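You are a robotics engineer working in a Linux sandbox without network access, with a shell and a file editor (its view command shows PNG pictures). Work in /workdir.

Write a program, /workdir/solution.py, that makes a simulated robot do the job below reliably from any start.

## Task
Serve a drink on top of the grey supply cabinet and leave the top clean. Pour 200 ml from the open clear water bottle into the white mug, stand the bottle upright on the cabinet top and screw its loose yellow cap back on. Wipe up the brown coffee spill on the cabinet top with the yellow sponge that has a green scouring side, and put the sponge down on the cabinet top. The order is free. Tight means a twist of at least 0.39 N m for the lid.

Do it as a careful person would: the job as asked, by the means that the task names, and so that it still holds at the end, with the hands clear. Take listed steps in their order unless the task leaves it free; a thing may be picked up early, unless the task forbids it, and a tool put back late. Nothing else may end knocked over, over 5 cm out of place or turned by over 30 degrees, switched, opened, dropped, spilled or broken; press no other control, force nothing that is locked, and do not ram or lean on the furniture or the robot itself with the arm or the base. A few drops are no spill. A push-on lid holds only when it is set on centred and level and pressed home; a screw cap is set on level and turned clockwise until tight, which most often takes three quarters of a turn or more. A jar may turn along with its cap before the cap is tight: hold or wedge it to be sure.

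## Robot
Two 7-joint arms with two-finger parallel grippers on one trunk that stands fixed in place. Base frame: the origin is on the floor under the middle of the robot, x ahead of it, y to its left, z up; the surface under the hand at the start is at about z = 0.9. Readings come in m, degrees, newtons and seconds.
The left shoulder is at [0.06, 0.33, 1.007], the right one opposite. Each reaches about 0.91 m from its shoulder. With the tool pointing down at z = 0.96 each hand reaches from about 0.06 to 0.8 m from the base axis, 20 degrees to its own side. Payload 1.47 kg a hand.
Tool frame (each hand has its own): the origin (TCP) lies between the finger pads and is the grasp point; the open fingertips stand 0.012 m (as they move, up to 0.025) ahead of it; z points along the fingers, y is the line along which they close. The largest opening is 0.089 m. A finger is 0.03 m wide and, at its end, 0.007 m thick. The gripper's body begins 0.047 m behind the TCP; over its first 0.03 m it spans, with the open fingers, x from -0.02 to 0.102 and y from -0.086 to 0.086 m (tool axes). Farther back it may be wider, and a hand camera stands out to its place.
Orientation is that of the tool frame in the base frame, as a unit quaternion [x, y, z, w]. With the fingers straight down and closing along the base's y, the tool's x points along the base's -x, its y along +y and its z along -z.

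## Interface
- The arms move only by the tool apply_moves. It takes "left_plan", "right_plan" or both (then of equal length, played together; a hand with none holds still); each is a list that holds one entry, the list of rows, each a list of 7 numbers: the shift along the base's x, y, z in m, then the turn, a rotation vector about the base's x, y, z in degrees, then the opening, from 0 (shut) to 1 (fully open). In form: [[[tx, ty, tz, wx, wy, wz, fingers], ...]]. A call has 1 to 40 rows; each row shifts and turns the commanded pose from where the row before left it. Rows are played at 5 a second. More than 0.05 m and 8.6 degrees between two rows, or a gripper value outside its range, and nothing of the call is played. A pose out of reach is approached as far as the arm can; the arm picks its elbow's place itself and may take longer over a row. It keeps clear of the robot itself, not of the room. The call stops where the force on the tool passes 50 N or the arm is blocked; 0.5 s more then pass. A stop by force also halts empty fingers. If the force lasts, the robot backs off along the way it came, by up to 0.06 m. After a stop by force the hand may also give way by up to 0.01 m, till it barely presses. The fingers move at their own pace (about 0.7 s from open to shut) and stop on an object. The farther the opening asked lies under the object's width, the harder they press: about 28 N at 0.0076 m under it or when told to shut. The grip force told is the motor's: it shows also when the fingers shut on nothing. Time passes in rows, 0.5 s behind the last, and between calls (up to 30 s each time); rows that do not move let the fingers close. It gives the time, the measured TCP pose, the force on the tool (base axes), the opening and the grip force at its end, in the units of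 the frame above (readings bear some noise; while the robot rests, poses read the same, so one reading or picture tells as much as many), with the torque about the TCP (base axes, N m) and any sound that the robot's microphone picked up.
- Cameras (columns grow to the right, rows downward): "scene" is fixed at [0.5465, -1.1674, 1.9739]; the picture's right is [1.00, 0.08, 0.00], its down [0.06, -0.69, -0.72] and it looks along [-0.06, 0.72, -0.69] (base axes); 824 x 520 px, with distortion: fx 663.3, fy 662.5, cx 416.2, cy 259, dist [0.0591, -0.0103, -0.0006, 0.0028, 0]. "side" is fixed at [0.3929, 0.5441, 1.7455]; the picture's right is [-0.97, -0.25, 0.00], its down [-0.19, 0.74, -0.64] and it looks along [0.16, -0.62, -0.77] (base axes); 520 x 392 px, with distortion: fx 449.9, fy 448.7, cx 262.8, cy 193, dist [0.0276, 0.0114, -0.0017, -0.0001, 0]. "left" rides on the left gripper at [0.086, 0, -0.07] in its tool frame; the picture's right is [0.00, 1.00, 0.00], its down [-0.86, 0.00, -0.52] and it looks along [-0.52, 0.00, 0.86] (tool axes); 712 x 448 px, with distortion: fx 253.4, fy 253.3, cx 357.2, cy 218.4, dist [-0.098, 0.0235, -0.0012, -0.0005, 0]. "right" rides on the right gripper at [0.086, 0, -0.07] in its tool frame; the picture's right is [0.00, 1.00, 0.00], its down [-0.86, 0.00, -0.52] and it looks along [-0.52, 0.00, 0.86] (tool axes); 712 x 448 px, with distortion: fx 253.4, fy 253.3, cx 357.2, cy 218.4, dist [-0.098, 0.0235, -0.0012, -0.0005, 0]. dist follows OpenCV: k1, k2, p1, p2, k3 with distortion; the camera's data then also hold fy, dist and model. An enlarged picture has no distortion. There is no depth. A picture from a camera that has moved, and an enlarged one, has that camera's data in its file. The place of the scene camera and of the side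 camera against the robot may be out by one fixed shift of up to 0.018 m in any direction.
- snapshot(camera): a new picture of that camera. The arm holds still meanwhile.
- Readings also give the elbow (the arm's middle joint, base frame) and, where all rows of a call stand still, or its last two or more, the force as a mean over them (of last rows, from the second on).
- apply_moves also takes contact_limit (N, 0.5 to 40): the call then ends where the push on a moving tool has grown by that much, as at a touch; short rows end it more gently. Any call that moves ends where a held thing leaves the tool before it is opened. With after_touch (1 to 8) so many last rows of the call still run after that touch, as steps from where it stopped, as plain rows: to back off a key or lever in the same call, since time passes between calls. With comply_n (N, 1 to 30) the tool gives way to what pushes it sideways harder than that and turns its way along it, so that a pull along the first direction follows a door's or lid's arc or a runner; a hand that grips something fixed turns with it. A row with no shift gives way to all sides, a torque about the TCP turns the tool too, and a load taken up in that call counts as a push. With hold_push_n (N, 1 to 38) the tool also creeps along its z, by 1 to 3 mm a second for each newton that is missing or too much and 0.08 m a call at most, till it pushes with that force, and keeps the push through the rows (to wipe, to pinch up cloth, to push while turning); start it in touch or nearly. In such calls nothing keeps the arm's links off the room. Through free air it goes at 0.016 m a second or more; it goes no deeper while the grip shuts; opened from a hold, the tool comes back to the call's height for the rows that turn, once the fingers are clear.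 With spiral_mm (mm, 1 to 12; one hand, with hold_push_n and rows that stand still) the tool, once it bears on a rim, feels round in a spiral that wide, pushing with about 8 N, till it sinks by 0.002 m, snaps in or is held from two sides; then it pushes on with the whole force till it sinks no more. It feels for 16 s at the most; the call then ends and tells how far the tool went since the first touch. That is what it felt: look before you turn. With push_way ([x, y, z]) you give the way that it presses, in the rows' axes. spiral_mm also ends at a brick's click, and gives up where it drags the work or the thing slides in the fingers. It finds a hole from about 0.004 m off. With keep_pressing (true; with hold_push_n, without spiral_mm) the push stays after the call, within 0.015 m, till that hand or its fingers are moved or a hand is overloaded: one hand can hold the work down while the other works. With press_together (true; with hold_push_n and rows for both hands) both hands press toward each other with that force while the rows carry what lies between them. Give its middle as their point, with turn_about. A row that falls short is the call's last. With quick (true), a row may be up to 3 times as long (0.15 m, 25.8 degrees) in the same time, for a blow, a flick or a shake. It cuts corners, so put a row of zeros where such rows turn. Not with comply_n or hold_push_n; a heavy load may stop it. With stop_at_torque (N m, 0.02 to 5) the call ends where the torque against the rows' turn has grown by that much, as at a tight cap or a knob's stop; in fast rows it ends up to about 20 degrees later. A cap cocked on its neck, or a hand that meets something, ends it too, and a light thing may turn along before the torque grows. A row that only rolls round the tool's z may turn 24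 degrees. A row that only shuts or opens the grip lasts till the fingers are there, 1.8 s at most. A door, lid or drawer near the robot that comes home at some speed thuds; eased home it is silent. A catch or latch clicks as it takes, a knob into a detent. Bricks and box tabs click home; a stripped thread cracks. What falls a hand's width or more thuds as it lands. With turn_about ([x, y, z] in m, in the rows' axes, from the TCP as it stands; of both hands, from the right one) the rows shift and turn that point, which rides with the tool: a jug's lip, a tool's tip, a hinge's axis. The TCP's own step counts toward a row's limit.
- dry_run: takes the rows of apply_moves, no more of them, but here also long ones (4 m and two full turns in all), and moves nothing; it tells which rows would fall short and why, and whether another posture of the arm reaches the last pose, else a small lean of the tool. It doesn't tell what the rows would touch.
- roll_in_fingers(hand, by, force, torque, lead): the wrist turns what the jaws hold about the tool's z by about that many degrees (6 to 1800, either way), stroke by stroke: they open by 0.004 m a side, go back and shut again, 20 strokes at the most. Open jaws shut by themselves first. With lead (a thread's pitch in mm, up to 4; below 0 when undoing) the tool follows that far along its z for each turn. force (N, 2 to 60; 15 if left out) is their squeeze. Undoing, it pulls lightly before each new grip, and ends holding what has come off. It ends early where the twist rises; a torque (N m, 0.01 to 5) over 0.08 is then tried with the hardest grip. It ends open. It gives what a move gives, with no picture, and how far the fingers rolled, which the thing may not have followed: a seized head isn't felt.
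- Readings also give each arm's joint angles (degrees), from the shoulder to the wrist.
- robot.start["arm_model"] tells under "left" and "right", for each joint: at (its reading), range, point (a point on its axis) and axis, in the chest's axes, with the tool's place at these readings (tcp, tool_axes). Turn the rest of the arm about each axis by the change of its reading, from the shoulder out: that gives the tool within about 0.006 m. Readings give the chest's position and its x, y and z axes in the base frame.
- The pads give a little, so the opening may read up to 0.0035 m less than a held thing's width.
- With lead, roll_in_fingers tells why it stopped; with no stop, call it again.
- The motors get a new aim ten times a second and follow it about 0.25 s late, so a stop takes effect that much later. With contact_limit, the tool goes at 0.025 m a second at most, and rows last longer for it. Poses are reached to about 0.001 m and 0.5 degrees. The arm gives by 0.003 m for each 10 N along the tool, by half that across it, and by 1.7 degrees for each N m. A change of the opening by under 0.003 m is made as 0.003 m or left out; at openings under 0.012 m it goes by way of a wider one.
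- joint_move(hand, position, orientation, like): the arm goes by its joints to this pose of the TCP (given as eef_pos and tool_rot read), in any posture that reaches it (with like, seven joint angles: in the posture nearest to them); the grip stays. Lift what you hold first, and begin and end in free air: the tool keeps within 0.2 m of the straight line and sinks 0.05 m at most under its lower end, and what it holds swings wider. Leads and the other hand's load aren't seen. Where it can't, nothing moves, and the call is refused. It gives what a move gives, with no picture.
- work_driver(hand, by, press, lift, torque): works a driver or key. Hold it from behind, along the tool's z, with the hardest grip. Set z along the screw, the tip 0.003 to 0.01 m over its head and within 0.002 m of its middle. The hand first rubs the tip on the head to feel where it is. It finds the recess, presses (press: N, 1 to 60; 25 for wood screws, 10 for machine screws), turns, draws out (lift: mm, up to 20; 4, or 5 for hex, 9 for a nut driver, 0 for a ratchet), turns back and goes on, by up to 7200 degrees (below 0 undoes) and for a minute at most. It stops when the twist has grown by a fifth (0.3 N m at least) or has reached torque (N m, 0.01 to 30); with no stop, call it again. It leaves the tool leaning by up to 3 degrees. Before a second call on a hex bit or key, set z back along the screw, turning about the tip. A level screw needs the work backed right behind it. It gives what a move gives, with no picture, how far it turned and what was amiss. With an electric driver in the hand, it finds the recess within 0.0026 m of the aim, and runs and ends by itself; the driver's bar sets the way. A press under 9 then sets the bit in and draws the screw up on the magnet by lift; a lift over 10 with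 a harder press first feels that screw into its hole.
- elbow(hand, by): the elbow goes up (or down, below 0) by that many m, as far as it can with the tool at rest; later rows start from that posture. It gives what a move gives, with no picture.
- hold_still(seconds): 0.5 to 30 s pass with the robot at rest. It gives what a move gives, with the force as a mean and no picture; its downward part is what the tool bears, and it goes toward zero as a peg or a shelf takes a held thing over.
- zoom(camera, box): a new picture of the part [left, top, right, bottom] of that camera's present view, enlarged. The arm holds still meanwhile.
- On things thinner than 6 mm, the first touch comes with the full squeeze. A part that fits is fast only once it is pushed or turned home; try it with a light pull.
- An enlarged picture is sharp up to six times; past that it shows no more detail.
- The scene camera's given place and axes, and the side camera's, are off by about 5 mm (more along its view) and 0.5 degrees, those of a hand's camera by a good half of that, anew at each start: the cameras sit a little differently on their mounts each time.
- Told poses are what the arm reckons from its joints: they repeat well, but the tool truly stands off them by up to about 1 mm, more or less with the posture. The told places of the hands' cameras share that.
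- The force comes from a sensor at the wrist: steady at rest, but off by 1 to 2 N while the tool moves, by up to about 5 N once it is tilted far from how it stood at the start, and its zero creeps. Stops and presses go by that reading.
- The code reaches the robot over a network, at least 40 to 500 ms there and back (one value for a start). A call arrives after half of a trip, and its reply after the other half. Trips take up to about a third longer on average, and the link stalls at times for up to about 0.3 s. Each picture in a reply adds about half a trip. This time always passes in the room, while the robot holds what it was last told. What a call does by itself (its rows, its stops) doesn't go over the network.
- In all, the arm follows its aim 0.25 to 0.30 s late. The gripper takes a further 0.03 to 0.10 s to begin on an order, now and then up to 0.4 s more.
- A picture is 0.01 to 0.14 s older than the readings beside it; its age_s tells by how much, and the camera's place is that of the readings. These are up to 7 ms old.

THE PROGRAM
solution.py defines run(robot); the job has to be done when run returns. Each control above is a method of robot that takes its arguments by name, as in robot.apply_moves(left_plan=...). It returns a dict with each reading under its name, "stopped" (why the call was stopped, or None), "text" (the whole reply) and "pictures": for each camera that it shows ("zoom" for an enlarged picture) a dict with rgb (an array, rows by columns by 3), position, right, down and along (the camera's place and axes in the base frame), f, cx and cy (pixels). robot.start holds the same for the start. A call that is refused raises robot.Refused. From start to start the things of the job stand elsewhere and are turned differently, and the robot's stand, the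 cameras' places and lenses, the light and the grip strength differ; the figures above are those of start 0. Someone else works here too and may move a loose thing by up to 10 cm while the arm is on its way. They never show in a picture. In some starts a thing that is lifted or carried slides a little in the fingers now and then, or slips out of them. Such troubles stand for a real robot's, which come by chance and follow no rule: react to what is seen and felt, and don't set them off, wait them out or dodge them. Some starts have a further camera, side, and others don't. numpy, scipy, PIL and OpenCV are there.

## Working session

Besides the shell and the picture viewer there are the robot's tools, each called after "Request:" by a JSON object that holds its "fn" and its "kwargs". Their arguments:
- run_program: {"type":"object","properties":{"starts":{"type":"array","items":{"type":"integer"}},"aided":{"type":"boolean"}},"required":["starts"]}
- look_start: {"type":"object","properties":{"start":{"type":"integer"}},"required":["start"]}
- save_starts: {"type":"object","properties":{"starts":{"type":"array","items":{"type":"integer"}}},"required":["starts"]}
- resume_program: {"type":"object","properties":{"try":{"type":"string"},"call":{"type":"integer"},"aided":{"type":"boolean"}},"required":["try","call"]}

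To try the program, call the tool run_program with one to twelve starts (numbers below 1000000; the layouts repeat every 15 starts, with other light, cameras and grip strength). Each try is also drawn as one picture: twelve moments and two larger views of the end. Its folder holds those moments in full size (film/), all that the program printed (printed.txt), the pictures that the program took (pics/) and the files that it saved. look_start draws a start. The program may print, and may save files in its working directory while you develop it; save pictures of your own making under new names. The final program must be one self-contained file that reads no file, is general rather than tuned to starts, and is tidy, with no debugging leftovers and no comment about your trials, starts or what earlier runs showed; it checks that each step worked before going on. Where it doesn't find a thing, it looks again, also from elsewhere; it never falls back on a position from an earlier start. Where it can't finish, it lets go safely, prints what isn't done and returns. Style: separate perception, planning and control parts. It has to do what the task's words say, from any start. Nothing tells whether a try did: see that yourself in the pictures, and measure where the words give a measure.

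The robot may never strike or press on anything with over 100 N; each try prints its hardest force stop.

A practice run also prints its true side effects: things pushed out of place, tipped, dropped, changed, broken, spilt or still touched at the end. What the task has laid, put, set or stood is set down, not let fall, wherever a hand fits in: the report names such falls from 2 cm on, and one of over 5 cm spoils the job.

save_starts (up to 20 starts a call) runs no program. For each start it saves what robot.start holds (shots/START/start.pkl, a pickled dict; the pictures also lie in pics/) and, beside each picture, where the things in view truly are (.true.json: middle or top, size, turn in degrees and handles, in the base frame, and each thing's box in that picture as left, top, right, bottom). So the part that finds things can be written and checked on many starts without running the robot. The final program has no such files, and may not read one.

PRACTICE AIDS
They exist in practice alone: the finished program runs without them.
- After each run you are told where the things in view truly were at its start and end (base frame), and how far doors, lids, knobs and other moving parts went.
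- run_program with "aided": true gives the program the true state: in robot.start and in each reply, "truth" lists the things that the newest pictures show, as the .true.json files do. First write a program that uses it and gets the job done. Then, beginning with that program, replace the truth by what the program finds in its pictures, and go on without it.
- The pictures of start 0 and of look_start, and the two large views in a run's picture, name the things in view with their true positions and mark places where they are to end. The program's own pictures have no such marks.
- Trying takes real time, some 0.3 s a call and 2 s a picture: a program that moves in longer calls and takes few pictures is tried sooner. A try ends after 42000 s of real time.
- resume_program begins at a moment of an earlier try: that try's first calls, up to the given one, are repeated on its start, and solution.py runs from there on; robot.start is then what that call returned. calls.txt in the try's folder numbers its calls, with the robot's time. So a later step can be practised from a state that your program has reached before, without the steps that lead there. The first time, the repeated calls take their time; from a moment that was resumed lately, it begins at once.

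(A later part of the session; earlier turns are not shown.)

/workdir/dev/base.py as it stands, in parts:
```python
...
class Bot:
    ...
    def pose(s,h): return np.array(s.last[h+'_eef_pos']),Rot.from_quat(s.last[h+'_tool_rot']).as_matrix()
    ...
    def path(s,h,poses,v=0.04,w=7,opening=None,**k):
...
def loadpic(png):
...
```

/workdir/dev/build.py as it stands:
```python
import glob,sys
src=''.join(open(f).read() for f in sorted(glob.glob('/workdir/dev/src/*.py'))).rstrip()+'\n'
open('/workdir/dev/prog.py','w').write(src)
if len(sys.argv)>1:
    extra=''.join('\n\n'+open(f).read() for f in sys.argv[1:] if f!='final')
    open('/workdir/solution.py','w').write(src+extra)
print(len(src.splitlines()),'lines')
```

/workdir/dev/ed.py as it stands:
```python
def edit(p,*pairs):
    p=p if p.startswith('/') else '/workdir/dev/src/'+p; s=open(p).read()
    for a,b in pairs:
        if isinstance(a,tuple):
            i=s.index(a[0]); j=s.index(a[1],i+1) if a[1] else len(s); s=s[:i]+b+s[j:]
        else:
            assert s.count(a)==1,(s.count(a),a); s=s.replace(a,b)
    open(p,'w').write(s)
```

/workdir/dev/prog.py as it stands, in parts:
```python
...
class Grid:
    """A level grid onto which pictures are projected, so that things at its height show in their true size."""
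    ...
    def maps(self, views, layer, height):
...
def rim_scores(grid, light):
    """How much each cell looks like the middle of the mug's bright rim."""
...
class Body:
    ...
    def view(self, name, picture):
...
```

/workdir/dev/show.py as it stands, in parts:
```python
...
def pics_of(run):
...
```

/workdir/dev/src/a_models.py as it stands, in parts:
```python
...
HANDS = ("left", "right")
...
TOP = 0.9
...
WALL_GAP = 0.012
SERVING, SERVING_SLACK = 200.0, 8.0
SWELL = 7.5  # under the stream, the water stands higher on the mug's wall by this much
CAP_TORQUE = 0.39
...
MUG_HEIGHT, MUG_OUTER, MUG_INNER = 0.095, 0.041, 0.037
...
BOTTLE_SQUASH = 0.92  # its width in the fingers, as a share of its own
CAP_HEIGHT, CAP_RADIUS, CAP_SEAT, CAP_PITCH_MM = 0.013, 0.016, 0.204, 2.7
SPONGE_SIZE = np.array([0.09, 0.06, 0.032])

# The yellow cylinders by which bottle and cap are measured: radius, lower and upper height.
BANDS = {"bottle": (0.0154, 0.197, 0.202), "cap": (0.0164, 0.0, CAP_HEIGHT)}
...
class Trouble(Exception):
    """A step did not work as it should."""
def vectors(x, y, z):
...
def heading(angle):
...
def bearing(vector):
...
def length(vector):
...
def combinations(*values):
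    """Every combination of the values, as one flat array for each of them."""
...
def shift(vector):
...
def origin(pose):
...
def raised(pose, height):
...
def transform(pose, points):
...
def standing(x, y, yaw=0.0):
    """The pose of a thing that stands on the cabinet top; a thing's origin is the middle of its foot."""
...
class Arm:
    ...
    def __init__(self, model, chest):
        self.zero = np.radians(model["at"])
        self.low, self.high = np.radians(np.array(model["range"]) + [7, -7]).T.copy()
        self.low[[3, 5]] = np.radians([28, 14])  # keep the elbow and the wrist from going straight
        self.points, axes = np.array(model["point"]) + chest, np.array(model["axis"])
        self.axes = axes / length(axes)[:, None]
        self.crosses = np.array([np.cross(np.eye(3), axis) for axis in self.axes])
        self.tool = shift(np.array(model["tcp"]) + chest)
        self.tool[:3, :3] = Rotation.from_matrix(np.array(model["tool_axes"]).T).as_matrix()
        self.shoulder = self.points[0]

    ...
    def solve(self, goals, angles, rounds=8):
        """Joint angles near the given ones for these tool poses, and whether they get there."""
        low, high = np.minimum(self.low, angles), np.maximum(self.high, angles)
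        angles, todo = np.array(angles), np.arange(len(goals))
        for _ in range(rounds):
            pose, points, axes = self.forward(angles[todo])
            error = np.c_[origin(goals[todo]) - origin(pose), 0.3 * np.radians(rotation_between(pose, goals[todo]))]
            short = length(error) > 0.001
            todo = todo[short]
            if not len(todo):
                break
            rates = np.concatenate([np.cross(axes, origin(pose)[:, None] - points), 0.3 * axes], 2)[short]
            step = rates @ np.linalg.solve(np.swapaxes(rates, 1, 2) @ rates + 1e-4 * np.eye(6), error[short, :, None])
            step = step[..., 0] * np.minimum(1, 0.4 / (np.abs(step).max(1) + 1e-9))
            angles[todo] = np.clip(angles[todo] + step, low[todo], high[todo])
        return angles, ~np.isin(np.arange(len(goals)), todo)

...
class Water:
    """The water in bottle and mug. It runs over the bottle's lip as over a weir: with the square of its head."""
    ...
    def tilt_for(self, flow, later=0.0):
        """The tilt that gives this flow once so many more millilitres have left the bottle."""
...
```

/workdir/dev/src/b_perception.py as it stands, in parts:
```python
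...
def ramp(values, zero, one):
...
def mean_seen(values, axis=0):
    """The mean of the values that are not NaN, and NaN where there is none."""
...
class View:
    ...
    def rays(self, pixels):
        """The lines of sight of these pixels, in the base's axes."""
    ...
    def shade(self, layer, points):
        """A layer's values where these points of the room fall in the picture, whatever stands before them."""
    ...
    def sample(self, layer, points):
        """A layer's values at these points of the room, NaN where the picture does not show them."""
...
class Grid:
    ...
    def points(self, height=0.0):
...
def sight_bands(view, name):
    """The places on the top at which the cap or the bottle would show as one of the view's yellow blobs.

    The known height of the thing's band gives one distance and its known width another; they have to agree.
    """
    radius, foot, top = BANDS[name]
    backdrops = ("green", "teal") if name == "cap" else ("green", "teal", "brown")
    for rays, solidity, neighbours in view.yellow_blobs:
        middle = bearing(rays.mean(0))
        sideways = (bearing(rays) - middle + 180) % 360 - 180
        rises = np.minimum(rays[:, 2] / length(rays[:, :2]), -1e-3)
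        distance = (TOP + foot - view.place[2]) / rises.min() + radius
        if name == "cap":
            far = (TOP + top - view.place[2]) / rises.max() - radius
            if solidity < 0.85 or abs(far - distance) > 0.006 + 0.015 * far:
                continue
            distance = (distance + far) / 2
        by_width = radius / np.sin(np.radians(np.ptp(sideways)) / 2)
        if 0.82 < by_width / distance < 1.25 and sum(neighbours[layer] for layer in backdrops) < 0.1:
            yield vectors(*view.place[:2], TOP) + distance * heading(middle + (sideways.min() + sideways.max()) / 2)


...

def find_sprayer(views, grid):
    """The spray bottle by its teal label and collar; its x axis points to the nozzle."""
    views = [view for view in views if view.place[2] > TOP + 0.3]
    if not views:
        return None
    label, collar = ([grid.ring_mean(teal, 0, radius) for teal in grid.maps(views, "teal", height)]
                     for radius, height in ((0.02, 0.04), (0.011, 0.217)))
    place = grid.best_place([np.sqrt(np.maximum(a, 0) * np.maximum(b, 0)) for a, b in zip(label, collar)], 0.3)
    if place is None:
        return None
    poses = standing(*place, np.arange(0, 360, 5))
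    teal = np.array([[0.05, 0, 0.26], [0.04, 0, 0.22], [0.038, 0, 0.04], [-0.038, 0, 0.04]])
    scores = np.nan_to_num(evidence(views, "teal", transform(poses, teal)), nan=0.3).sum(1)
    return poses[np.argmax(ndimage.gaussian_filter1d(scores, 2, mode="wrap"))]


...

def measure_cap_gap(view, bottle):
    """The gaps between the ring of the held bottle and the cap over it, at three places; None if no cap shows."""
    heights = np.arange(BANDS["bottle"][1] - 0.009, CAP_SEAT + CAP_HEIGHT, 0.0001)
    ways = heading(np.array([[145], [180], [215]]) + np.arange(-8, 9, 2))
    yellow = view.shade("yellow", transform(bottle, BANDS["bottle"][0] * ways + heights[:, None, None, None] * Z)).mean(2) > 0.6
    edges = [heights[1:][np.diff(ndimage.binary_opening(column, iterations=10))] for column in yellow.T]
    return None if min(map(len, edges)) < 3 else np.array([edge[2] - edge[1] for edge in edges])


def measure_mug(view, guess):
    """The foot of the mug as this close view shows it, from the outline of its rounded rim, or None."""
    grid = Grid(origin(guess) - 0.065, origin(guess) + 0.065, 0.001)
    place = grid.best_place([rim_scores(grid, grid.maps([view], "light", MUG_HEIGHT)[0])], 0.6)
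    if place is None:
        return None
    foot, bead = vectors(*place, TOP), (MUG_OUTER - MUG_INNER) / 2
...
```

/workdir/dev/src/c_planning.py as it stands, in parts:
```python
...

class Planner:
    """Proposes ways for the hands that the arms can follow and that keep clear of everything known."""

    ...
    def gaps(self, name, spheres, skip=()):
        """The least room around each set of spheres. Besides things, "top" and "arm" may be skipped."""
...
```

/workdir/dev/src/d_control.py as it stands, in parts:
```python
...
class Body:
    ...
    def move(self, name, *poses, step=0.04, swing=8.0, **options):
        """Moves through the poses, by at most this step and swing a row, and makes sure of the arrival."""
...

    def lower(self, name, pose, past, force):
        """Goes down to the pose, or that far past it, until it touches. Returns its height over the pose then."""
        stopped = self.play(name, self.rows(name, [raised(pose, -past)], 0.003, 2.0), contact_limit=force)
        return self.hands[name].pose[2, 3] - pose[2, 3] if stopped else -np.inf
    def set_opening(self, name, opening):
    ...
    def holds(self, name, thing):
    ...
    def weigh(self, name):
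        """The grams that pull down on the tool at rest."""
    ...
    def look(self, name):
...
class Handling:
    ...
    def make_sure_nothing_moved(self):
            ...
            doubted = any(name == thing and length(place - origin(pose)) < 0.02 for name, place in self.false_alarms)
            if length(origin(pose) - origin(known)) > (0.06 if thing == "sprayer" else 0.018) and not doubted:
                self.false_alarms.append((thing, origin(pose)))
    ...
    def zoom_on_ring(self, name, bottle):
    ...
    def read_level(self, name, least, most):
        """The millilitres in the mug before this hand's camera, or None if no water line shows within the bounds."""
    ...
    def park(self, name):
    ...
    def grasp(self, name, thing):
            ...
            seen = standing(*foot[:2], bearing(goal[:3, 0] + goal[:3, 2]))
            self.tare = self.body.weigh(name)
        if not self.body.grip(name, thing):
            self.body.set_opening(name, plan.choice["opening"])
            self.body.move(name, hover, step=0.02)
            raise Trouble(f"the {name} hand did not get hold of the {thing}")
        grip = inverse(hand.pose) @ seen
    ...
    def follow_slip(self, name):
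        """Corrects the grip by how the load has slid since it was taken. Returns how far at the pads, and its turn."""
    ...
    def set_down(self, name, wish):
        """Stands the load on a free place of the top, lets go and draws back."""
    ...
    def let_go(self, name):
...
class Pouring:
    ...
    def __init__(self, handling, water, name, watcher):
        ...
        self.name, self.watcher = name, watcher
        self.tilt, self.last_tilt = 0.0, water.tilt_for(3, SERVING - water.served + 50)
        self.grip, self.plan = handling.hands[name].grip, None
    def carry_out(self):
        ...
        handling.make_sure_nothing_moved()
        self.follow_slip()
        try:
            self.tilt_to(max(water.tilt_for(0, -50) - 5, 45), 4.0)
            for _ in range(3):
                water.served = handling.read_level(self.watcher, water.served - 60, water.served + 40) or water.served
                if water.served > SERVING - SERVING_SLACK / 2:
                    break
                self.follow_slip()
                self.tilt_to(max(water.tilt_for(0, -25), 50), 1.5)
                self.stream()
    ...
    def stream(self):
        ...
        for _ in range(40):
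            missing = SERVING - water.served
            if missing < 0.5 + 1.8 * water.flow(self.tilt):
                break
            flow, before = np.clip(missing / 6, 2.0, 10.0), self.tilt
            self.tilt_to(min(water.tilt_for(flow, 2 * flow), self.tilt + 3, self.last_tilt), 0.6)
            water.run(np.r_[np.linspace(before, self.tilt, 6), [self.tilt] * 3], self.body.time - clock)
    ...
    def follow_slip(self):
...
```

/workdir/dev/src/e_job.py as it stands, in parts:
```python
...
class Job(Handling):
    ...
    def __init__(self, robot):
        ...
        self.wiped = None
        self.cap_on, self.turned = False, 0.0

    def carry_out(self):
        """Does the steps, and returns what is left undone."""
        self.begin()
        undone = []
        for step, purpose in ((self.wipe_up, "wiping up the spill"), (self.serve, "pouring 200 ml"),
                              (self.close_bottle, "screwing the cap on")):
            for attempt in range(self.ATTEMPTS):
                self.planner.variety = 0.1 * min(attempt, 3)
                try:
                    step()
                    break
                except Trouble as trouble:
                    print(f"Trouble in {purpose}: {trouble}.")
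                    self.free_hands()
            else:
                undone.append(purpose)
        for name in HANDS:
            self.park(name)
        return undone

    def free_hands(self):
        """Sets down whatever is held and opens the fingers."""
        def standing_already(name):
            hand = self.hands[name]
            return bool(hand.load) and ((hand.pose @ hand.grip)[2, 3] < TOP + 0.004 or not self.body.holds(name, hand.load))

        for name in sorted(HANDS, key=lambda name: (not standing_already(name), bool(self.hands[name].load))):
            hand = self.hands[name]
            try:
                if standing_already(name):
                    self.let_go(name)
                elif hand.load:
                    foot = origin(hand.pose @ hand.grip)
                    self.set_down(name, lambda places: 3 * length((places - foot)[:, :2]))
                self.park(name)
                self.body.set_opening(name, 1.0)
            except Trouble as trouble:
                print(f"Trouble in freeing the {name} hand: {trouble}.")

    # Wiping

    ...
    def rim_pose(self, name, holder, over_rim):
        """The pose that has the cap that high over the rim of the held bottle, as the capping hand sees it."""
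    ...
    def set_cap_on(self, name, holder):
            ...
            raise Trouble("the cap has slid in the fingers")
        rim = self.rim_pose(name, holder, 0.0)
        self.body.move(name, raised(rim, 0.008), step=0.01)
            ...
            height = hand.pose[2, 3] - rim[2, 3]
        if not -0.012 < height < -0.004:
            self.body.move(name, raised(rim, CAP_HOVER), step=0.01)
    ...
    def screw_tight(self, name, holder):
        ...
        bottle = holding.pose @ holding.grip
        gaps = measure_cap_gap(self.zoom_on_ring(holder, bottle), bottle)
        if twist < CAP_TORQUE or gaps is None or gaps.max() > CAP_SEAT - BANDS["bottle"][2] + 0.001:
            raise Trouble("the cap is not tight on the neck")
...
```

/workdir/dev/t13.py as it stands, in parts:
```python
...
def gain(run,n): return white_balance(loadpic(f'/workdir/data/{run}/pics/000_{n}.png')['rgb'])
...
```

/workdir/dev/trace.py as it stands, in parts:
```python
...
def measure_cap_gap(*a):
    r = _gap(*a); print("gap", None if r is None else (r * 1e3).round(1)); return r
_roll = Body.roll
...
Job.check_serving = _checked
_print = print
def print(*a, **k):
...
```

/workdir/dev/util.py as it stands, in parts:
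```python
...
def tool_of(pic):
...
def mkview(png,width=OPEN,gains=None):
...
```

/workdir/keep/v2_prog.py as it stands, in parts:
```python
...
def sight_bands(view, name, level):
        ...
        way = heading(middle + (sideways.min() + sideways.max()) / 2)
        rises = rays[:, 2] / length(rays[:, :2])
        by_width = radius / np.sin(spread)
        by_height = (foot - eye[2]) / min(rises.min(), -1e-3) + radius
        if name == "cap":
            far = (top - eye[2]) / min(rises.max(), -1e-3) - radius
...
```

```bash
cd /workdir/dev; cat > /tmp/e.py <<'E'
import sys; sys.path.insert(0,'/workdir/dev')
from ed import edit
edit('a_models.py',
("SERVING, SERVING_SLACK = 200.0, 8.0","SERVING, SERVING_SLACK = 200.0, 10.0"),
("CAP_HEIGHT, CAP_RADIUS, CAP_SEAT, CAP_PITCH_MM = 0.013, 0.016, 0.204, 2.7\n",
 "CAP_HEIGHT, CAP_RADIUS, CAP_SEAT, CAP_PITCH_MM = 0.013, 0.016, 0.204, 2.7\nCAP_PLAY = 0.0012  # how far off centre the cap still goes over the neck\n"),
("""        self.low[[3, 5]] = np.radians([28, 14])  # keep the elbow and the wrist from going straight
""","""        self.bent = self.low.copy()
        self.bent[[3, 5]] = np.radians([28, 14])  # the elbow and the wrist, once bent, are kept from going straight
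"""),
("""        low, high = np.minimum(self.low, angles), np.maximum(self.high, angles)
""","""        low, high = np.where(angles < self.bent, np.minimum(self.low, angles), self.bent), np.maximum(self.high, angles)
"""))
edit('b_perception.py',
("""        rises = np.minimum(rays[:, 2] / length(rays[:, :2]), -1e-3)
""","""        rises = rays[:, 2] / length(rays[:, :2])
        if rises.max() > -0.2:
            continue
"""),
(("def measure_cap_gap(","def measure_mug("),'''def measure_cap_gap(view, bottle):
    """The bare stretch of neck that shows between the ring of the held bottle and the cap over it."""
    radius, lower, _ = BANDS["bottle"]
    heights = np.arange(lower - 0.009, CAP_SEAT + CAP_HEIGHT, 0.0001)
    ways = heading(np.array([[145], [180], [215]]) + np.arange(-8, 9, 2))
    yellow = view.shade("yellow", transform(bottle, radius * ways + heights[:, None, None, None] * Z)).mean(2) > 0.6
    columns = [ndimage.binary_opening(column, iterations=10) for column in yellow.T]
    return 0.0001 * np.median([110 - column[np.argmax(column):][:110].sum() for column in columns])


'''))
E
python /tmp/e.py; python build.py; cat > t16.py <<'E'
from t13 import *
for run,calls in [('021_start2',(536,318)),('021_start0',(459,503,450))]+[(os.path.basename(d),None) for d in sorted(glob.glob('/workdir/data/02[56]*'))] if (os:=__import__('os')) else 0:
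    P=pics_of(run); g=gain(run,'right')
    if calls is None: calls=[int(m[1]) for l in open(f'/workdir/data/{run}/trace.txt') if (m:=re.match(r'\[(\d+) \S+ PRINT gap',l))]
    for c in calls:
        v=mkview(P[c],gains=g); T=tool_of(loadpic(P[c])); b=standing(*origin(T)[:2],bearing(T[:3,0]+T[:3,2]))
        print(run,c,'%.1f'%(measure_cap_gap(v,b)*1e3),end=' | ')
E
python t16.py; echo; python alarms.py 026_start3 026_start13 026_start14 026_start11 | cut -c1-220
```

```text
1719 lines
021_start2 536 1.6 | 021_start2 318 7.3 | 021_start0 459 1.8 | 021_start0 503 1.9 | 021_start0 450 6.9 | 025_start10 272 1.8 | 025_start2 373 1.6 | 025_start3 608 1.8 | 025_start4 234 1.8 | 025_start7 207 1.9 | 026_start12 210 1.8 | 026_start13 462 1.6 | 026_start13 516 1.6 | 026_start13 602 1.5 | 026_start13 654 1.6 | 026_start13 706 1.6 | 026_start13 758 1.6 | 026_start13 810 1.4 | 026_start14 503 1.9 | 026_start2 244 1.7 | 026_start3 353 1.7 | 026_start6 273 1.7 | 026_start8 229 2.0 | 026_start9 243 2.1 | 
026_start3 29 make_s sprayer true [0.67 0.11] survey [0.65 0.1 ] both [0.683 0.138] L [0.21 0.34 1.35] [0.683 0.138] R [ 0.49 -0.25  1.1 ] None
026_start3 264 make_s bottle true [ 0.399 -0.001] survey [0.394 0.004] both None L [ 0.38 -0.08  1.26] None R [ 0.38 -0.17  1.1 ] None
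026_start13 553 make_s bottle true [0.345 0.006] survey [0.339 0.003] both None L [ 0.32 -0.08  1.26] None R [ 0.36 -0.16  1.1 ] None
026_start14 14 make_s bottle true [ 0.355 -0.086] survey [ 0.353 -0.096] both None L [0.21 0.34 1.35] None R [ 0.32 -0.26  1.1 ] None
026_start14 117 make_s bottle true [ 0.351 -0.158] survey [ 0.35  -0.157] both None L [0.22 0.34 1.35] None R [ 0.29 -0.32  1.1 ] None
026_start14 405 make_s bottle true [ 0.346 -0.003] survey [ 0.346 -0.008] both None L [ 0.32 -0.08  1.26] None R [ 0.35 -0.17  1.1 ] None
026_start11 78 read_l mug true [0.6   0.035] survey [0.619 0.031] 
```

```bash
cd /workdir/dev; grep PRINT ../data/026_start11/trace.txt | head -6 | cut -c1-150; grep -E "< start_on|! " ../data/026_start11/trace.txt | sed -n '12,24p' | cut -c1-150; grep PRINT ../data/026_start14/trace.txt | cut -c1-150; python show.py 026_start11 3 400 74 78 255
```

```text
[80 134s] PRINT pour: level 0 weighed 6 total 407->407 11s grip 15.8
[80 134s] PRINT Trouble in pouring 200 ml: the mug is not where it was.
[142 227s] PRINT pour: level 20 weighed 35 total 382->382 22s grip 14.8
[142 227s] PRINT Trouble in pouring 200 ml: the bottle has slid too far in the fingers.
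[257 369s] PRINT pour: level 202 weighed 240 total 440->390 61s grip 16.5
[260 373s] PRINT Trouble in pouring 200 ml: the right hand has no way to a place for the bottle.
[72 119s] < start_on [0.4195 0.0847 1.2792]{}
[78 127s] ! read_level the mug is not where it was
[80 134s] ! serve the mug is not where it was
[82 137s] < start_on [0.3  0.34 1.28]{}
[88 146s] < start_on [ 0.5433 -0.0428  1.0146]{}
[98 161s] < start_on [ 0.3  -0.34  1.28]{}
[100 163s] < start_on [0.35 0.18 1.28]{}
[102 165s] < start_on [ 0.35 -0.18  1.28]{}
[106 169s] < start_on [0.3  0.34 1.28]{}
[108 174s] < start_on [ 0.543  -0.0469  1.014 ]{opening:1.0000}
[124 198s] < start_on [ 0.5974 -0.0144  1.1488]{azimuth:60, spin:0, lift:0.0000}
[126 202s] < start_on [0.3895 0.0834 1.256 ]{}
[140 219s] ! stream the bottle has slid too far in the fingers
[14 16s] PRINT Trouble in wiping up the spill: the bottle is not where it was.
[117 210s] PRINT Trouble in pouring 200 ml: the bottle is not where it was.
[188 339s] PRINT pour: level 47 weighed 33 total 384->384 26s grip 12.6
[188 339s] PRINT Trouble in pouring 200 ml: the bottle has slid too far in the fingers.
[289 485s] PRINT pour: level 202 weighed 228 total 382->364 58s grip 14.5
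[345 581s] PRINT checked 202
[405 684s] PRINT Trouble in screwing the cap on: the bottle is not where it was.
[500 854s] PRINT roll (260.0, 0.5655)
[503 857s] PRINT gap [1.9 1.9 2. ]
[509 871s] PRINT The job is done.
```

View /workdir/view/a.png

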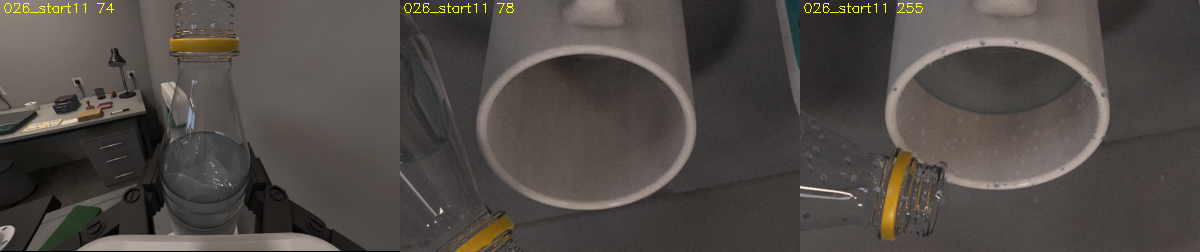

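```bash
cd /workdir/dev; grep "< survey" ../data/026_start11/trace.txt | cut -c1-100 | head -4; cat > t17.py <<'E'
from t13 import *
import os
for d in sorted(glob.glob('/workdir/data/02[56]*')):
    run=os.path.basename(d); P=pics_of(run); g=gain(run,'left'); out=[]; new=True
    for l in open(d+'/trace.txt'):
        if '< survey' in l and (m:=re.search(r'mug:\[(.*?)\]',l)): mug=standing(*np.array(m[1].split(),float)[:2])
        if 'a view into' in l: new=True
        if (m:=re.match(r'\[(\d+) \S+ > read_level',l)) and new:
            new=False
            c=int(m[1])+1; v=mkview(P[c],gains=g)
            grid = Grid(origin(mug) - 0.065, origin(mug) + 0.065, 0.001); sc=np.nanmax(rim_scores(grid, grid.maps([v], "light", MUG_HEIGHT)[0]))
            f=measure_mug(v,mug); sight = origin(mug) + MUG_HEIGHT * Z - v.place
            out.append(f'{c}:{sc:.2f}/'+('None' if f is None else '%.0f/%.0f'%(1e3*length(f - origin(mug) - sight * (f[2] - TOP) / sight[2]),1e3*(f[2]-TOP))))
    print(run,*out[:5])
E
python t17.py
```

```text
[4 3s] < survey {mug:[0.6183 0.0223 0.9   ], bottle:[ 0.5035 -0.0919  0.9   ], cap:[ 0.4311 -0.0725 
[6 3s] < survey {mug:[0.6186 0.0221 0.9   ], bottle:[ 0.5036 -0.0921  0.9   ], cap:[ 0.4311 -0.0726 
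[50 82s] < survey {mug:[0.6188 0.0313 0.9   ], bottle:[ 0.5042 -0.0886  0.9   ], cap:[ 0.4316 -0.07 
[104 165s] < survey {mug:[0.6184 0.022  0.9   ], bottle:[ 0.543  -0.0469  0.9   ], cap:[ 0.4309 -0.0
025_start10 105:1.00/5/-4 203:1.00/5/-1
025_start2 73:1.00/3/-4 157:0.98/2/-3 198:1.00/2/-6 289:0.98/4/-3
025_start3 118:0.88/8/-7 174:0.96/9/-6 229:0.81/9/-7 284:0.93/9/-6 339:0.99/8/-6
025_start4 101:0.92/10/-12 178:0.86/10/-13
025_start7 73:0.98/9/-3 151:0.99/11/1
025_start8 107:1.00/4/-3 169:1.00/2/-3
026_start11 78:1.00/7/-4 132:1.00/3/-3 208:1.00/3/-3
026_start12 75:0.99/2/-7 148:1.00/2/-3
026_start13 77:1.00/5/-2 383:0.99/5/-1
026_start14 175:1.00/2/-1 249:1.00/3/-2 345:0.98/3/1
026_start2 73:1.00/3/-5 161:0.97/3/-4
026_start3 143:0.98/8/-7 226:0.98/10/-4
026_start6 71:0.98/12/-6 211:1.00/6/-3
026_start8 106:1.00/3/-5 172:0.99/4/-4
026_start9 92:0.97/4/-7 180:0.98/8/-4
```

```bash
cd /workdir/dev; grep -E "^\[(7[2-8]|6[2-9]) " ../data/026_start11/trace.txt | cut -c1-140; grep "TRUTH mug" ../data/026_start11/trace.txt
```

```text
[62 103s]      r [ 0.5043 -0.0881  1.0148] [ 100  -50  -84  141   92   31 -153] w0.0595/10 [ 0.2 -1.3  2.3]  
[63 104s]      r [ 0.5042 -0.0883  1.0148] [ 100  -50  -84  141   92   31 -154] w0.0580/17 [ 1.2 -0.8 -0.3]  
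[65 107s] TRUTH water bottle [ 0.505 -0.089  1.046] 0
[65 107s]      r [ 0.505  -0.0879  1.0544] [  96  -48  -77  140   91   30 -146] w0.0580/16 [ 1.1 -0.8 -4.5]  
[65 107s] > weigh right
[66 109s] < weigh 464.8318
[66 109s] > start_on right _ the mug
[68 112s] TRUTH water bottle [ 0.505 -0.13   1.166] 0
[68 112s]      r [ 0.5049 -0.1284  1.1744] [  77  -46  -57  137   75   32 -117] w0.0580/16 [ 1.4 -0.4 -4.4]  
[69 114s] TRUTH water bottle [ 0.566 -0.03   1.174] 0
[69 114s]      r [ 0.5662 -0.0282  1.1823] [ 106  -34  -71  120   98   23 -134] w0.0580/17 [ 1.5 -1.2 -4.4]  
[72 119s]      l [0.4193 0.086  1.2806] [  42   -2   -6   67   -3  106 -160] w0.0715/0 [ 0.1 -0.1  0.1]  
[72 119s] < start_on [0.4195 0.0847 1.2792]{}
[72 119s] > make_sure_nothing_moved
[74 119s] < make_sure_nothing_moved _
[74 119s] > follow_slip right
[75 119s] < follow_slip 0.0000,0.0000
[75 119s] > weigh right
[76 123s] < weigh 441.3863
[76 123s] tilt 0.0->63.6 served 0.0 total 407 flow 0.0
[77 127s] TRUTH water bottle [ 0.53  -0.043  1.016] 55
[77 127s]      r [ 0.5354 -0.0384  1.0196] [ 89  14 -74 110  54  64 -54] w0.0580/16 [ 0.9  0.4 -3.9]  
[77 127s] > read_level left -60.0000 40.0000
[78 127s] ! read_level the mug is not where it was
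[78 127s] tilt 63.6->0.0 served 0.0 total 407 flow 0.0
[1 2s] TRUTH mug [0.6   0.035 0.947] 0
```

```bash
cd /workdir/dev; grep -h "PRINT pour" ../data/02[4-6]*/trace.txt | awk '$6>150{printf "%s ", $10}'; echo; cat > /tmp/e.py <<'E'
import sys; sys.path.insert(0,'/workdir/dev')
from ed import edit
edit('b_perception.py',
("""rim_scores(grid, grid.maps([view], "light", MUG_HEIGHT)[0])], 0.6)""","""rim_scores(grid, view.shade("light", grid.points(MUG_HEIGHT)))], 0.55)"""),
("""def find_sprayer(""",'''def shows_sponge(view, pose):
    """Whether the sponge's green side fills what the view shows of this pose."""
    x, y = combinations(*(np.linspace(0.006 - side / 2, side / 2 - 0.006, 12) for side in SPONGE_SIZE[:2]))
    return not mean_seen(view.sample("green", transform(pose, vectors(x, y, SPONGE_SIZE[2])))) < 0.6


def find_sprayer('''))
edit('c_planning.py',
("""class Planner:
""",'''def next_aim(misses):
    """The offset from the measured neck at which the cap most likely goes over it, given where it met the rim."""
    offsets = vectors(*combinations(*[np.linspace(-0.005, 0.005, 21)] * 2), 0)
    odds = np.exp(-length(offsets) / CAP_PLAY)
    for miss in misses:
        odds *= 0.03 + ramp(length(offsets - miss), 0.7 * CAP_PLAY, 1.3 * CAP_PLAY)
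    return offsets[np.argmax((length(offsets[:, None] - offsets) < CAP_PLAY) @ odds)]


class Planner:
'''))
edit('d_control.py',
("""    def lower(self, name, pose, past, force):""","""    def lower(self, name, pose, past, force, step=0.003):"""),
("""[raised(pose, -past)], 0.003, 2.0)""","""[raised(pose, -past)], step, 2.0)"""),
("""(0.06 if thing == "sprayer" else 0.018)""","""(0.08 if thing == "sprayer" else 0.02)"""),
("""            self.tare = self.body.weigh(name)
""","""            self.tare = self.body.weigh(name)
        elif thing == "sponge" and not shows_sponge(self.body.look(name), seen):
            self.body.move(name, hover, step=0.02)
            raise Trouble("the sponge is not between the fingers")
"""),
("""water.tilt_for(3, SERVING - water.served + 50)""","""water.tilt_for(3, min(SERVING - water.served + 110, water.kept - 40))"""),
("""                water.served = handling.read_level(self.watcher, water.served - 60, water.served + 40) or water.served
                if water.served > SERVING - SERVING_SLACK / 2:
                    break
                self.follow_slip()
""","""                self.follow_slip()
                water.served = handling.read_level(self.watcher, water.served - 60, water.served + 40) or water.served
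                if water.served > SERVING - 0.7 * SERVING_SLACK:
                    break
"""),
("""            missing = SERVING - water.served
            if missing < 0.5 + 1.8 * water.flow(self.tilt):
                break
            flow, before = np.clip(missing / 6, 2.0, 10.0), self.tilt
""","""            missing, flow = SERVING - water.served, water.flow(self.tilt)
            if missing < 0.5 + 1.8 * flow or (self.tilt >= self.last_tilt and flow < 1.5):
                break
            flow, before = np.clip(missing / 6, 3.0, 10.0), self.tilt
"""))
edit('e_job.py',
("""        self.cap_on, self.turned = False, 0.0

""","""        self.cap_on, self.turned = False, 0.0
        self.troubled = False

"""),
(("    def carry_out(self):","    # Wiping"),'''    def carry_out(self):
        """Does the steps, and returns those that are left undone."""
        steps = {"wiping up the spill": self.wipe_up, "pouring 200 ml": self.serve,
                 "screwing the cap on": self.close_bottle, "clearing the hands": self.free_hands}
        if not self.attempt(self.begin, "looking around"):
            return list(steps)
        return [purpose for purpose, step in steps.items() if not self.attempt(step, purpose)]

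    def attempt(self, step, purpose):
        """Does a step, and after a trouble begins it again with free hands. Returns whether it worked."""
        for count in range(self.ATTEMPTS):
            try:
                if self.troubled and self.planner:
                    self.planner.variety = 0.1 * min(count, 3)
                    self.free_hands()
                step()
            except Trouble as trouble:
                print(f"Trouble in {purpose}: {trouble}.")
                self.troubled = True
            else:
                self.troubled, self.planner.variety = False, 0.0
                return True
        return False

    def free_hands(self):
        """Sets down whatever is held, opens the fingers and draws the hands back."""
        def standing_already(name):
            hand = self.hands[name]
            return bool(hand.load) and ((hand.pose @ hand.grip)[2, 3] < TOP + 0.004 or not self.body.holds(name, hand.load))

        troubles = []
        for name in sorted(HANDS, key=lambda name: (not standing_already(name), bool(self.hands[name].load))):
            hand = self.hands[name]
            try:
                if standing_already(name):
                    self.let_go(name)
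                elif hand.load:
                    foot = origin(hand.pose @ hand.grip)
                    self.set_down(name, lambda places: 3 * length((places - foot)[:, :2]))
                self.park(name)
                self.body.set_opening(name, 1.0)
            except Trouble as trouble:
                troubles.append(trouble)
        if troubles:
            raise troubles[0]

'''),
(("        rim = self.rim_pose(name, holder, 0.0)","        if not -0.012 < height"),'''        rim, misses = self.rim_pose(name, holder, 0.0), []
        self.body.move(name, raised(rim, 0.008), step=0.01)
        for _ in range(14):
            aim = shift(next_aim(misses)) @ rim
            self.body.move(name, raised(aim, 0.004), step=0.002)
            height = self.body.lower(name, aim, 0.012, 3, step=0.0015)
            if height < -0.004:
                break
            misses.append((origin(hand.pose) - origin(rim)) * (X + Y))
            self.body.move(name, raised(hand.pose, 0.004 - height), step=0.002)
'''),
("""        gaps = measure_cap_gap(self.zoom_on_ring(holder, bottle), bottle)
        if twist < CAP_TORQUE or gaps is None or gaps.max() > CAP_SEAT""","""        gap = measure_cap_gap(self.zoom_on_ring(holder, bottle), bottle)
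        if twist < CAP_TORQUE or gap > CAP_SEAT"""))
edit('/workdir/dev/trace.py',("None if r is None else (r * 1e3).round(1)","round(r * 1e3, 1)"),
("_print = print","""_aim = next_aim
def next_aim(m):
    if m: print("miss", (m[-1][:2] * 1e3).round(1))
    return _aim(m)
_print = print"""))
E
python /tmp/e.py; python build.py; python - <<'E'
import sys; sys.path.insert(0,'/workdir/dev')
from util import *
m=[]
for i in range(14): m.append(next_aim(m)); print((m[-1][:2]*1e3).round(1),end='')
w=Water()
for k in (260,300,350,400,450,500): w.kept=k; print(k,round(w.tilt_for(3,200)),round(w.tilt_for(3,min(310,k-40))),end=' | ')
E
```

```text
372->379 328->371 363->350 358->358 362->313 398->395 347->343 366->369 440->390 300->285 366->277 382->364 367->339 347->276 387->309 380->357 308->325 
1748 lines
[0. 0.][-1.5 -0.5][0.5 1.5][ 1.5 -1. ][-0.5 -2. ][-1.5  1.5][2.5 1. ][ 1.5 -3. ][-3.5  0. ][0.  3.5][-2.5 -2.5][ 3.5 -1. ][2. 3.][-2.5  2.5]260 95 96 | 300 93 96 | 350 90 96 | 400 88 93 | 450 86 91 | 500 84 88 | 
```

```bash
cd /workdir/dev; python build.py trace.py; python -m pyflakes prog.py 2>&1 | head
```

```text
1748 lines
python3.13: No module named pyflakes
```

Request:
{"fn": "run_program", "kwargs": {"starts": [11,13,20,30,31,23,27,29], "aided": true}}

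```text
start 11: the program ran to its end; ended at 364 s after 228 calls; force stops 0; side effects: none; picture: runs/028_start11/film.png
truly, at the start (base frame, m): water bottle middle [0.503, -0.09, 1.006], turned 70.0 degrees; mug middle [0.6, 0.035, 0.947], turned 161.0 degrees; supply cabinet top top [0.523, -0.13, 0.9], turned -90.0 degrees; sponge middle [0.4, 0.16, 0.916]; spray bottle trigger middle [0.62, 0.197, 1.125], turned to -0.0 degrees (shut 0.0, open 20.0); lid middle [0.43, -0.07, 0.906], turned 90.0 degrees; spray bottle middle [0.62, 0.16, 1.035], turned -90.0 degrees; dust cloth middle [0.519, -0.299, 0.903], its own corners [[0.675, -0.457, 0.903], [0.677, -0.155, 0.903], [0.373, -0.147, 0.904], [0.371, -0.449, 0.904]], 100% lying open
truly, at the end (base frame, m): water bottle middle [0.453, 0.078, 1.006], turned 59.0 degrees; mug middle [0.6, 0.035, 0.947], turned 161.0 degrees; supply cabinet top top [0.523, -0.13, 0.9], turned -90.0 degrees; sponge middle [0.385, 0.157, 0.916]; lid middle [0.453, 0.078, 1.11], turned 58.0 degrees; spray bottle trigger middle [0.62, 0.197, 1.125], turned to -0.0 degrees (shut 0.0, open 20.0); dust cloth middle [0.519, -0.299, 0.903], its own corners [[0.675, -0.457, 0.903], [0.677, -0.155, 0.903], [0.373, -0.147, 0.904], [0.371, -0.449, 0.904]], 100% lying open
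truly, parts that move: spray bottle trigger turns from 0 (shut) to 20 (open) degrees: -0 at the start, -0 to -0 on the way, -0 at the end
pour: level 207 weighed 210 total 371->382 57s grip 16.8
checked 205
miss [0.7 0.2]
miss [-0.8 -0.6]
roll (219.0, 0.5655)
gap 1.8
The job is done.

start 13: the program ran to its end; ended at 283 s after 149 calls; force stops 0; side effects: duster was pushed out of place; water bottle is still touched; picture: runs/028_start13/film.png
truly, at the start (base frame, m): water bottle middle [0.556, -0.106, 1.006], turned -115.0 degrees; mug middle [0.53, 0.038, 0.947], turned 90.0 degrees; supply cabinet top top [0.523, -0.18, 0.9], turned -90.0 degrees; sponge middle [0.412, 0.122, 0.916]; spray bottle trigger middle [0.62, 0.147, 1.125], turned to -0.0 degrees (shut 0.0, open 20.0); lid middle [0.43, -0.12, 0.906], turned 90.0 degrees; spray bottle middle [0.62, 0.11, 1.035], turned -90.0 degrees; dust cloth middle [0.519, -0.349, 0.903], its own corners [[0.674, -0.508, 0.903], [0.677, -0.205, 0.903], [0.373, -0.197, 0.904], [0.371, -0.499, 0.904]], 100% lying open
truly, at the end (base frame, m): water bottle middle [0.592, -0.063, 1.03], turned -92.0 degrees; mug middle [0.543, 0.093, 0.947], turned 91.0 degrees; supply cabinet top top [0.523, -0.18, 0.9], turned -90.0 degrees; sponge middle [0.396, 0.109, 0.916]; spray bottle middle [0.62, 0.11, 1.035], turned -90.0 degrees; lid middle [0.433, -0.115, 0.906], turned 92.0 degrees; spray bottle trigger middle [0.62, 0.147, 1.125], turned to -0.0 degrees (shut 0.0, open 20.0); dust cloth middle [0.541, -0.298, 0.906], its own corners [[0.644, -0.495, 0.903], [0.713, -0.2, 0.903], [0.417, -0.131, 0.905], [0.387, -0.384, 0.904]], 87% lying open
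truly, parts that move: spray bottle trigger turns from 0 (shut) to 20 (open) degrees: -0 at the start, -0 to -0 on the way, -0 at the end
pour: level 0 weighed 7 total 392->392 12s grip 14.4
Trouble in pouring 200 ml: the bottle has slid too far in the fingers.
Trouble in pouring 200 ml: the right hand did not arrive: it is out of reach.
Trouble in pouring 200 ml: the right hand did not arrive: it is out of reach.
Trouble in pouring 200 ml: the right hand has no way to a place for the bottle.
Trouble in pouring 200 ml: the right hand has no way to a place for the bottle.
Trouble in pouring 200 ml: the right hand has no way to a place for the bottle.
Trouble in pouring 200 ml: the right hand has no way to a place for the bottle.
Trouble in pouring 200 ml: the right hand has no way to a place for the bottle.
Trouble in screwing the cap on: the right hand has no way to a place for the bottle.
Trouble in screwing the cap on: the right hand has no way to a place for the bottle.
Trouble in screwing the cap on: the right hand has no way to a place for the bottle.
Trouble in screwing the cap on: the right hand has no way to a place for the bottle.
Trouble in screwing the cap on: the right hand has no way to a place for the bottle.
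Trouble in screwing the cap on: the right hand has no way to a place for the bottle.
Trouble in screwing the cap on: the right hand has no way to a place for the bottle.
Trouble in screwing the cap on: the right hand has no way to a place for the bottle.
Trouble in clearing the hands: the right hand has no way to a place for the bottle.
Trouble in clearing the hands: the right hand has no way to a place for the bottle.
Trouble in clearing the hands: the right hand has no way to a place for the bottle.
Trouble in clearing the hands: the right hand has no way to a place for the bottle.
Trouble in clearing the hands: the right hand has no way to a place for the bottle.
Trouble in clearing the hands: the right hand has no way to a place for the bottle.
Trouble in clearing the hands: the right hand has no way to a place for the bottle.
Trouble in clearing the hands: the right hand has no way to a place for the bottle.
Not done: pouring 200 ml, screwing the cap on, clearing the hands.

start 20: the program ran to its end; ended at 290 s after 212 calls; force stops 0; side effects: none; picture: runs/028_start20/film.png
truly, at the start (base frame, m): water bottle middle [0.555, -0.19, 1.006], turned 52.0 degrees; mug middle [0.53, -0.012, 0.947], turned 90.0 degrees; supply cabinet top top [0.523, -0.23, 0.9], turned -90.0 degrees; sponge middle [0.381, 0.065, 0.916]; spray bottle trigger middle [0.62, 0.097, 1.125], turned to -0.0 degrees (shut 0.0, open 20.0); spray bottle middle [0.62, 0.06, 1.035], turned -90.0 degrees; lid middle [0.43, -0.17, 0.906], turned 90.0 degrees
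truly, at the end (base frame, m): water bottle middle [0.346, -0.052, 1.006], turned 70.0 degrees; mug middle [0.53, -0.012, 0.947], turned 90.0 degrees; supply cabinet top top [0.523, -0.23, 0.9], turned -90.0 degrees; sponge middle [0.385, 0.057, 0.916]; lid middle [0.346, -0.052, 1.11], turned 72.0 degrees; spray bottle trigger middle [0.62, 0.097, 1.125], turned to -0.0 degrees (shut 0.0, open 20.0); dust cloth middle [0.519, -0.399, 0.903], its own corners [[0.675, -0.557, 0.903], [0.677, -0.255, 0.903], [0.373, -0.247, 0.904], [0.371, -0.549, 0.904]], 100% lying open
truly, parts that move: spray bottle trigger turns from 0 (shut) to 20 (open) degrees: -0 at the start, -0 to -0 on the way, -0 at the end
pour: level 199 weighed 219 total 397->433 43s grip 13.7
checked 198
miss [-0.4 -0. ]
roll (245.0, 0.5655)
gap 1.7
The job is done.

start 30: the program ran to its end; ended at 453 s after 316 calls; force stops 0; side effects: none; picture: runs/028_start30/film.png
truly, at the start (base frame, m): water bottle middle [0.696, -0.046, 1.006], turned 36.0 degrees; mug middle [0.527, 0.111, 0.947], turned 98.0 degrees; supply cabinet top top [0.523, -0.18, 0.9], turned -90.0 degrees; sponge middle [0.397, 0.094, 0.916]; spray bottle trigger middle [0.62, 0.147, 1.125], turned to -0.0 degrees (shut 0.0, open 20.0); lid middle [0.43, -0.12, 0.906], turned 90.0 degrees; spray bottle middle [0.62, 0.11, 1.035], turned -90.0 degrees; dust cloth middle [0.519, -0.349, 0.903], its own corners [[0.675, -0.507, 0.903], [0.677, -0.205, 0.903], [0.373, -0.197, 0.904], [0.371, -0.499, 0.904]], 100% lying open
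truly, at the end (base frame, m): water bottle middle [0.348, 0.001, 1.006], turned 105.0 degrees; mug middle [0.527, 0.11, 0.947], turned 98.0 degrees; supply cabinet top top [0.523, -0.18, 0.9], turned -90.0 degrees; sponge middle [0.384, 0.111, 0.916]; lid middle [0.348, 0.001, 1.11], turned 64.0 degrees; spray bottle trigger middle [0.62, 0.147, 1.125], turned to -0.0 degrees (shut 0.0, open 20.0); dust cloth middle [0.519, -0.349, 0.903], its own corners [[0.675, -0.507, 0.903], [0.677, -0.205, 0.903], [0.373, -0.197, 0.904], [0.371, -0.499, 0.904]], 100% lying open
truly, parts that move: spray bottle trigger turns from 0 (shut) to 20 (open) degrees: -0 at the start, -0 to -0 on the way, -0 at the end
pour: level 0 weighed 9 total 369->369 12s grip 15.7
Trouble in pouring 200 ml: the bottle has slid too far in the fingers.
pour: level 206 weighed 181 total 352->364 51s grip 15.0
checked 206
roll (218.0, 0.5655)
gap 1.7
The job is done.

start 31: the program ran to its end; ended at 474 s after 356 calls; force stops 0; side effects: none; picture: runs/028_start31/film.png
truly, at the start (base frame, m): water bottle middle [0.537, -0.092, 1.006], turned 162.0 degrees; mug middle [0.501, 0.105, 0.947], turned 88.0 degrees; supply cabinet top top [0.523, -0.18, 0.9], turned -90.0 degrees; sponge middle [0.4, 0.11, 0.916]; spray bottle trigger middle [0.62, 0.147, 1.125], turned to -0.0 degrees (shut 0.0, open 20.0); lid middle [0.43, -0.12, 0.906], turned 90.0 degrees; spray bottle middle [0.62, 0.11, 1.035], turned -90.0 degrees; dust cloth middle [0.519, -0.349, 0.903], its own corners [[0.674, -0.508, 0.903], [0.677, -0.205, 0.903], [0.373, -0.197, 0.904], [0.371, -0.499, 0.904]], 100% lying open
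truly, at the end (base frame, m): water bottle middle [0.349, -0.012, 1.006], turned -136.0 degrees; mug middle [0.499, 0.107, 0.947], turned 79.0 degrees; supply cabinet top top [0.523, -0.18, 0.9], turned -90.0 degrees; sponge middle [0.386, 0.116, 0.916]; lid middle [0.349, -0.012, 1.11], turned 61.0 degrees; spray bottle trigger middle [0.62, 0.147, 1.125], turned to -0.0 degrees (shut 0.0, open 20.0); dust cloth middle [0.519, -0.349, 0.903], its own corners [[0.674, -0.508, 0.903], [0.677, -0.205, 0.903], [0.373, -0.197, 0.904], [0.371, -0.499, 0.904]], 100% lying open
truly, parts that move: spray bottle trigger turns from 0 (shut) to 20 (open) degrees: -0 at the start, -0 to -0 on the way, -0 at the end
pour: level 0 weighed -62 total 364->364 11s grip 12.2
Trouble in pouring 200 ml: the bottle has slid too far in the fingers.
Trouble in pouring 200 ml: the bottle did not come to stand on the top.
pour: level 209 weighed 246 total 333->342 51s grip 15.0
checked 208
roll (243.0, 0.5655)
gap 1.9
The job is done.

start 23: the program ran to its end; ended at 594 s after 483 calls; force stops 0; side effects: none; picture: runs/028_start23/film.png
truly, at the start (base frame, m): water bottle middle [0.333, -0.136, 1.006], turned -175.0 degrees; mug middle [0.68, -0.098, 0.947], turned -85.0 degrees; supply cabinet top top [0.523, -0.23, 0.9], turned -90.0 degrees; sponge middle [0.394, 0.064, 0.916]; spray bottle trigger middle [0.62, 0.097, 1.125], turned to -0.0 degrees (shut 0.0, open 20.0); spray bottle middle [0.62, 0.06, 1.035], turned -90.0 degrees; lid middle [0.43, -0.17, 0.906], turned 90.0 degrees
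truly, at the end (base frame, m): water bottle middle [0.348, -0.057, 1.006], turned -136.0 degrees; mug middle [0.682, -0.094, 0.947], turned -85.0 degrees; supply cabinet top top [0.523, -0.23, 0.9], turned -90.0 degrees; sponge middle [0.371, 0.058, 0.916]; lid middle [0.348, -0.057, 1.11], turned 54.0 degrees; spray bottle trigger middle [0.62, 0.097, 1.125], turned to -0.0 degrees (shut 0.0, open 20.0); dust cloth middle [0.519, -0.399, 0.903], its own corners [[0.674, -0.558, 0.903], [0.677, -0.255, 0.903], [0.373, -0.247, 0.904], [0.371, -0.549, 0.904]], 100% lying open
truly, parts that move: spray bottle trigger turns from 0 (shut) to 20 (open) degrees: -0 at the start, -0 to -0 on the way, -0 at the end
pour: level 0 weighed -40 total 332->332 12s grip 12.7
Trouble in pouring 200 ml: the bottle has slid too far in the fingers.
pour: level 0 weighed 22 total 317->317 11s grip 11.6
Trouble in pouring 200 ml: the bottle has slid too far in the fingers.
Trouble in pouring 200 ml: the bottle did not come to stand on the top.
Trouble in pouring 200 ml: the bottle did not come to stand on the top.
pour: level 208 weighed 226 total 312->328 49s grip 13.9
checked 207
roll (277.0, 0.5655)
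gap 1.6
The job is done.

start 27: the program ran to its end; ended at 614 s after 495 calls; force stops 0; side effects: none; picture: runs/028_start27/film.png
truly, at the start (base frame, m): water bottle middle [0.345, -0.142, 1.006], turned -7.0 degrees; mug middle [0.53, 0.038, 0.947], turned 90.0 degrees; supply cabinet top top [0.523, -0.18, 0.9], turned -90.0 degrees; sponge middle [0.393, 0.111, 0.916]; spray bottle trigger middle [0.62, 0.147, 1.125], turned to -0.0 degrees (shut 0.0, open 20.0); spray bottle middle [0.62, 0.11, 1.035], turned -90.0 degrees; lid middle [0.43, -0.12, 0.906], turned 90.0 degrees
truly, at the end (base frame, m): water bottle middle [0.357, 0.005, 1.006], turned 15.0 degrees; mug middle [0.529, 0.033, 0.947], turned 89.0 degrees; supply cabinet top top [0.523, -0.18, 0.9], turned -90.0 degrees; sponge middle [0.393, 0.11, 0.916]; lid middle [0.357, 0.005, 1.11], turned -74.0 degrees; spray bottle trigger middle [0.62, 0.147, 1.125], turned to -0.0 degrees (shut 0.0, open 20.0); dust cloth middle [0.519, -0.349, 0.903], its own corners [[0.674, -0.508, 0.903], [0.677, -0.205, 0.903], [0.373, -0.197, 0.904], [0.371, -0.499, 0.904]], 100% lying open
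truly, parts that move: spray bottle trigger turns from 0 (shut) to 20 (open) degrees: -0 at the start, -0 to -0 on the way, -0 at the end
pour: level 0 weighed 10 total 407->407 10s grip 13.0
Trouble in pouring 200 ml: the bottle has slid too far in the fingers.
Trouble in pouring 200 ml: the bottle did not come to stand on the top.
Trouble in pouring 200 ml: the bottle has slid too far in the fingers.
pour: level 202 weighed 189 total 411->388 53s grip 15.8
checked 201
Trouble in screwing the cap on: the cap has slid in the fingers.
roll (254.0, 0.5655)
gap 1.8
The job is done.

start 29: the program ran to its end; ended at 694 s after 522 calls; force stops 0; side effects: none; picture: runs/028_start29/film.png
truly, at the start (base frame, m): water bottle middle [0.355, -0.086, 1.006], turned 91.0 degrees; mug middle [0.53, 0.038, 0.947], turned 90.0 degrees; supply cabinet top top [0.523, -0.18, 0.9], turned -90.0 degrees; sponge middle [0.4, 0.11, 0.916]; spray bottle trigger middle [0.62, 0.147, 1.125], turned to -0.0 degrees (shut 0.0, open 20.0); lid middle [0.43, -0.12, 0.906], turned 90.0 degrees
truly, at the end (base frame, m): water bottle middle [0.403, 0.018, 1.006], turned -171.0 degrees; mug middle [0.533, 0.067, 0.947], turned 91.0 degrees; supply cabinet top top [0.523, -0.18, 0.9], turned -90.0 degrees; sponge middle [0.379, 0.105, 0.916]; lid middle [0.403, 0.018, 1.11], turned 66.0 degrees; spray bottle trigger middle [0.62, 0.147, 1.125], turned to -0.0 degrees (shut 0.0, open 20.0); dust cloth middle [0.519, -0.349, 0.903], its own corners [[0.674, -0.508, 0.903], [0.677, -0.205, 0.903], [0.373, -0.197, 0.904], [0.371, -0.499, 0.904]], 100% lying open
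truly, parts that move: spray bottle trigger turns from 0 (shut) to 20 (open) degrees: -0 at the start, -0 to -0 on the way, -0 at the end
pour: level 0 weighed 8 total 366->366 12s grip 12.9
Trouble in pouring 200 ml: the bottle has slid too far in the fingers.
Trouble in pouring 200 ml: the bottle did not come to stand on the top.
Trouble in pouring 200 ml: the bottle did not come to stand on the top.
Trouble in pouring 200 ml: the bottle did not come to stand on the top.
Trouble in pouring 200 ml: the bottle did not come to stand on the top.
Trouble in pouring 200 ml: the bottle did not come to stand on the top.
Trouble in pouring 200 ml: the bottle did not come to stand on the top.
pour: level 207 weighed 214 total 355->367 54s grip 15.9
checked 208
miss [ 0.2 -0.1]
roll (244.0, 0.5655)
gap 2.2
The job is done.
```

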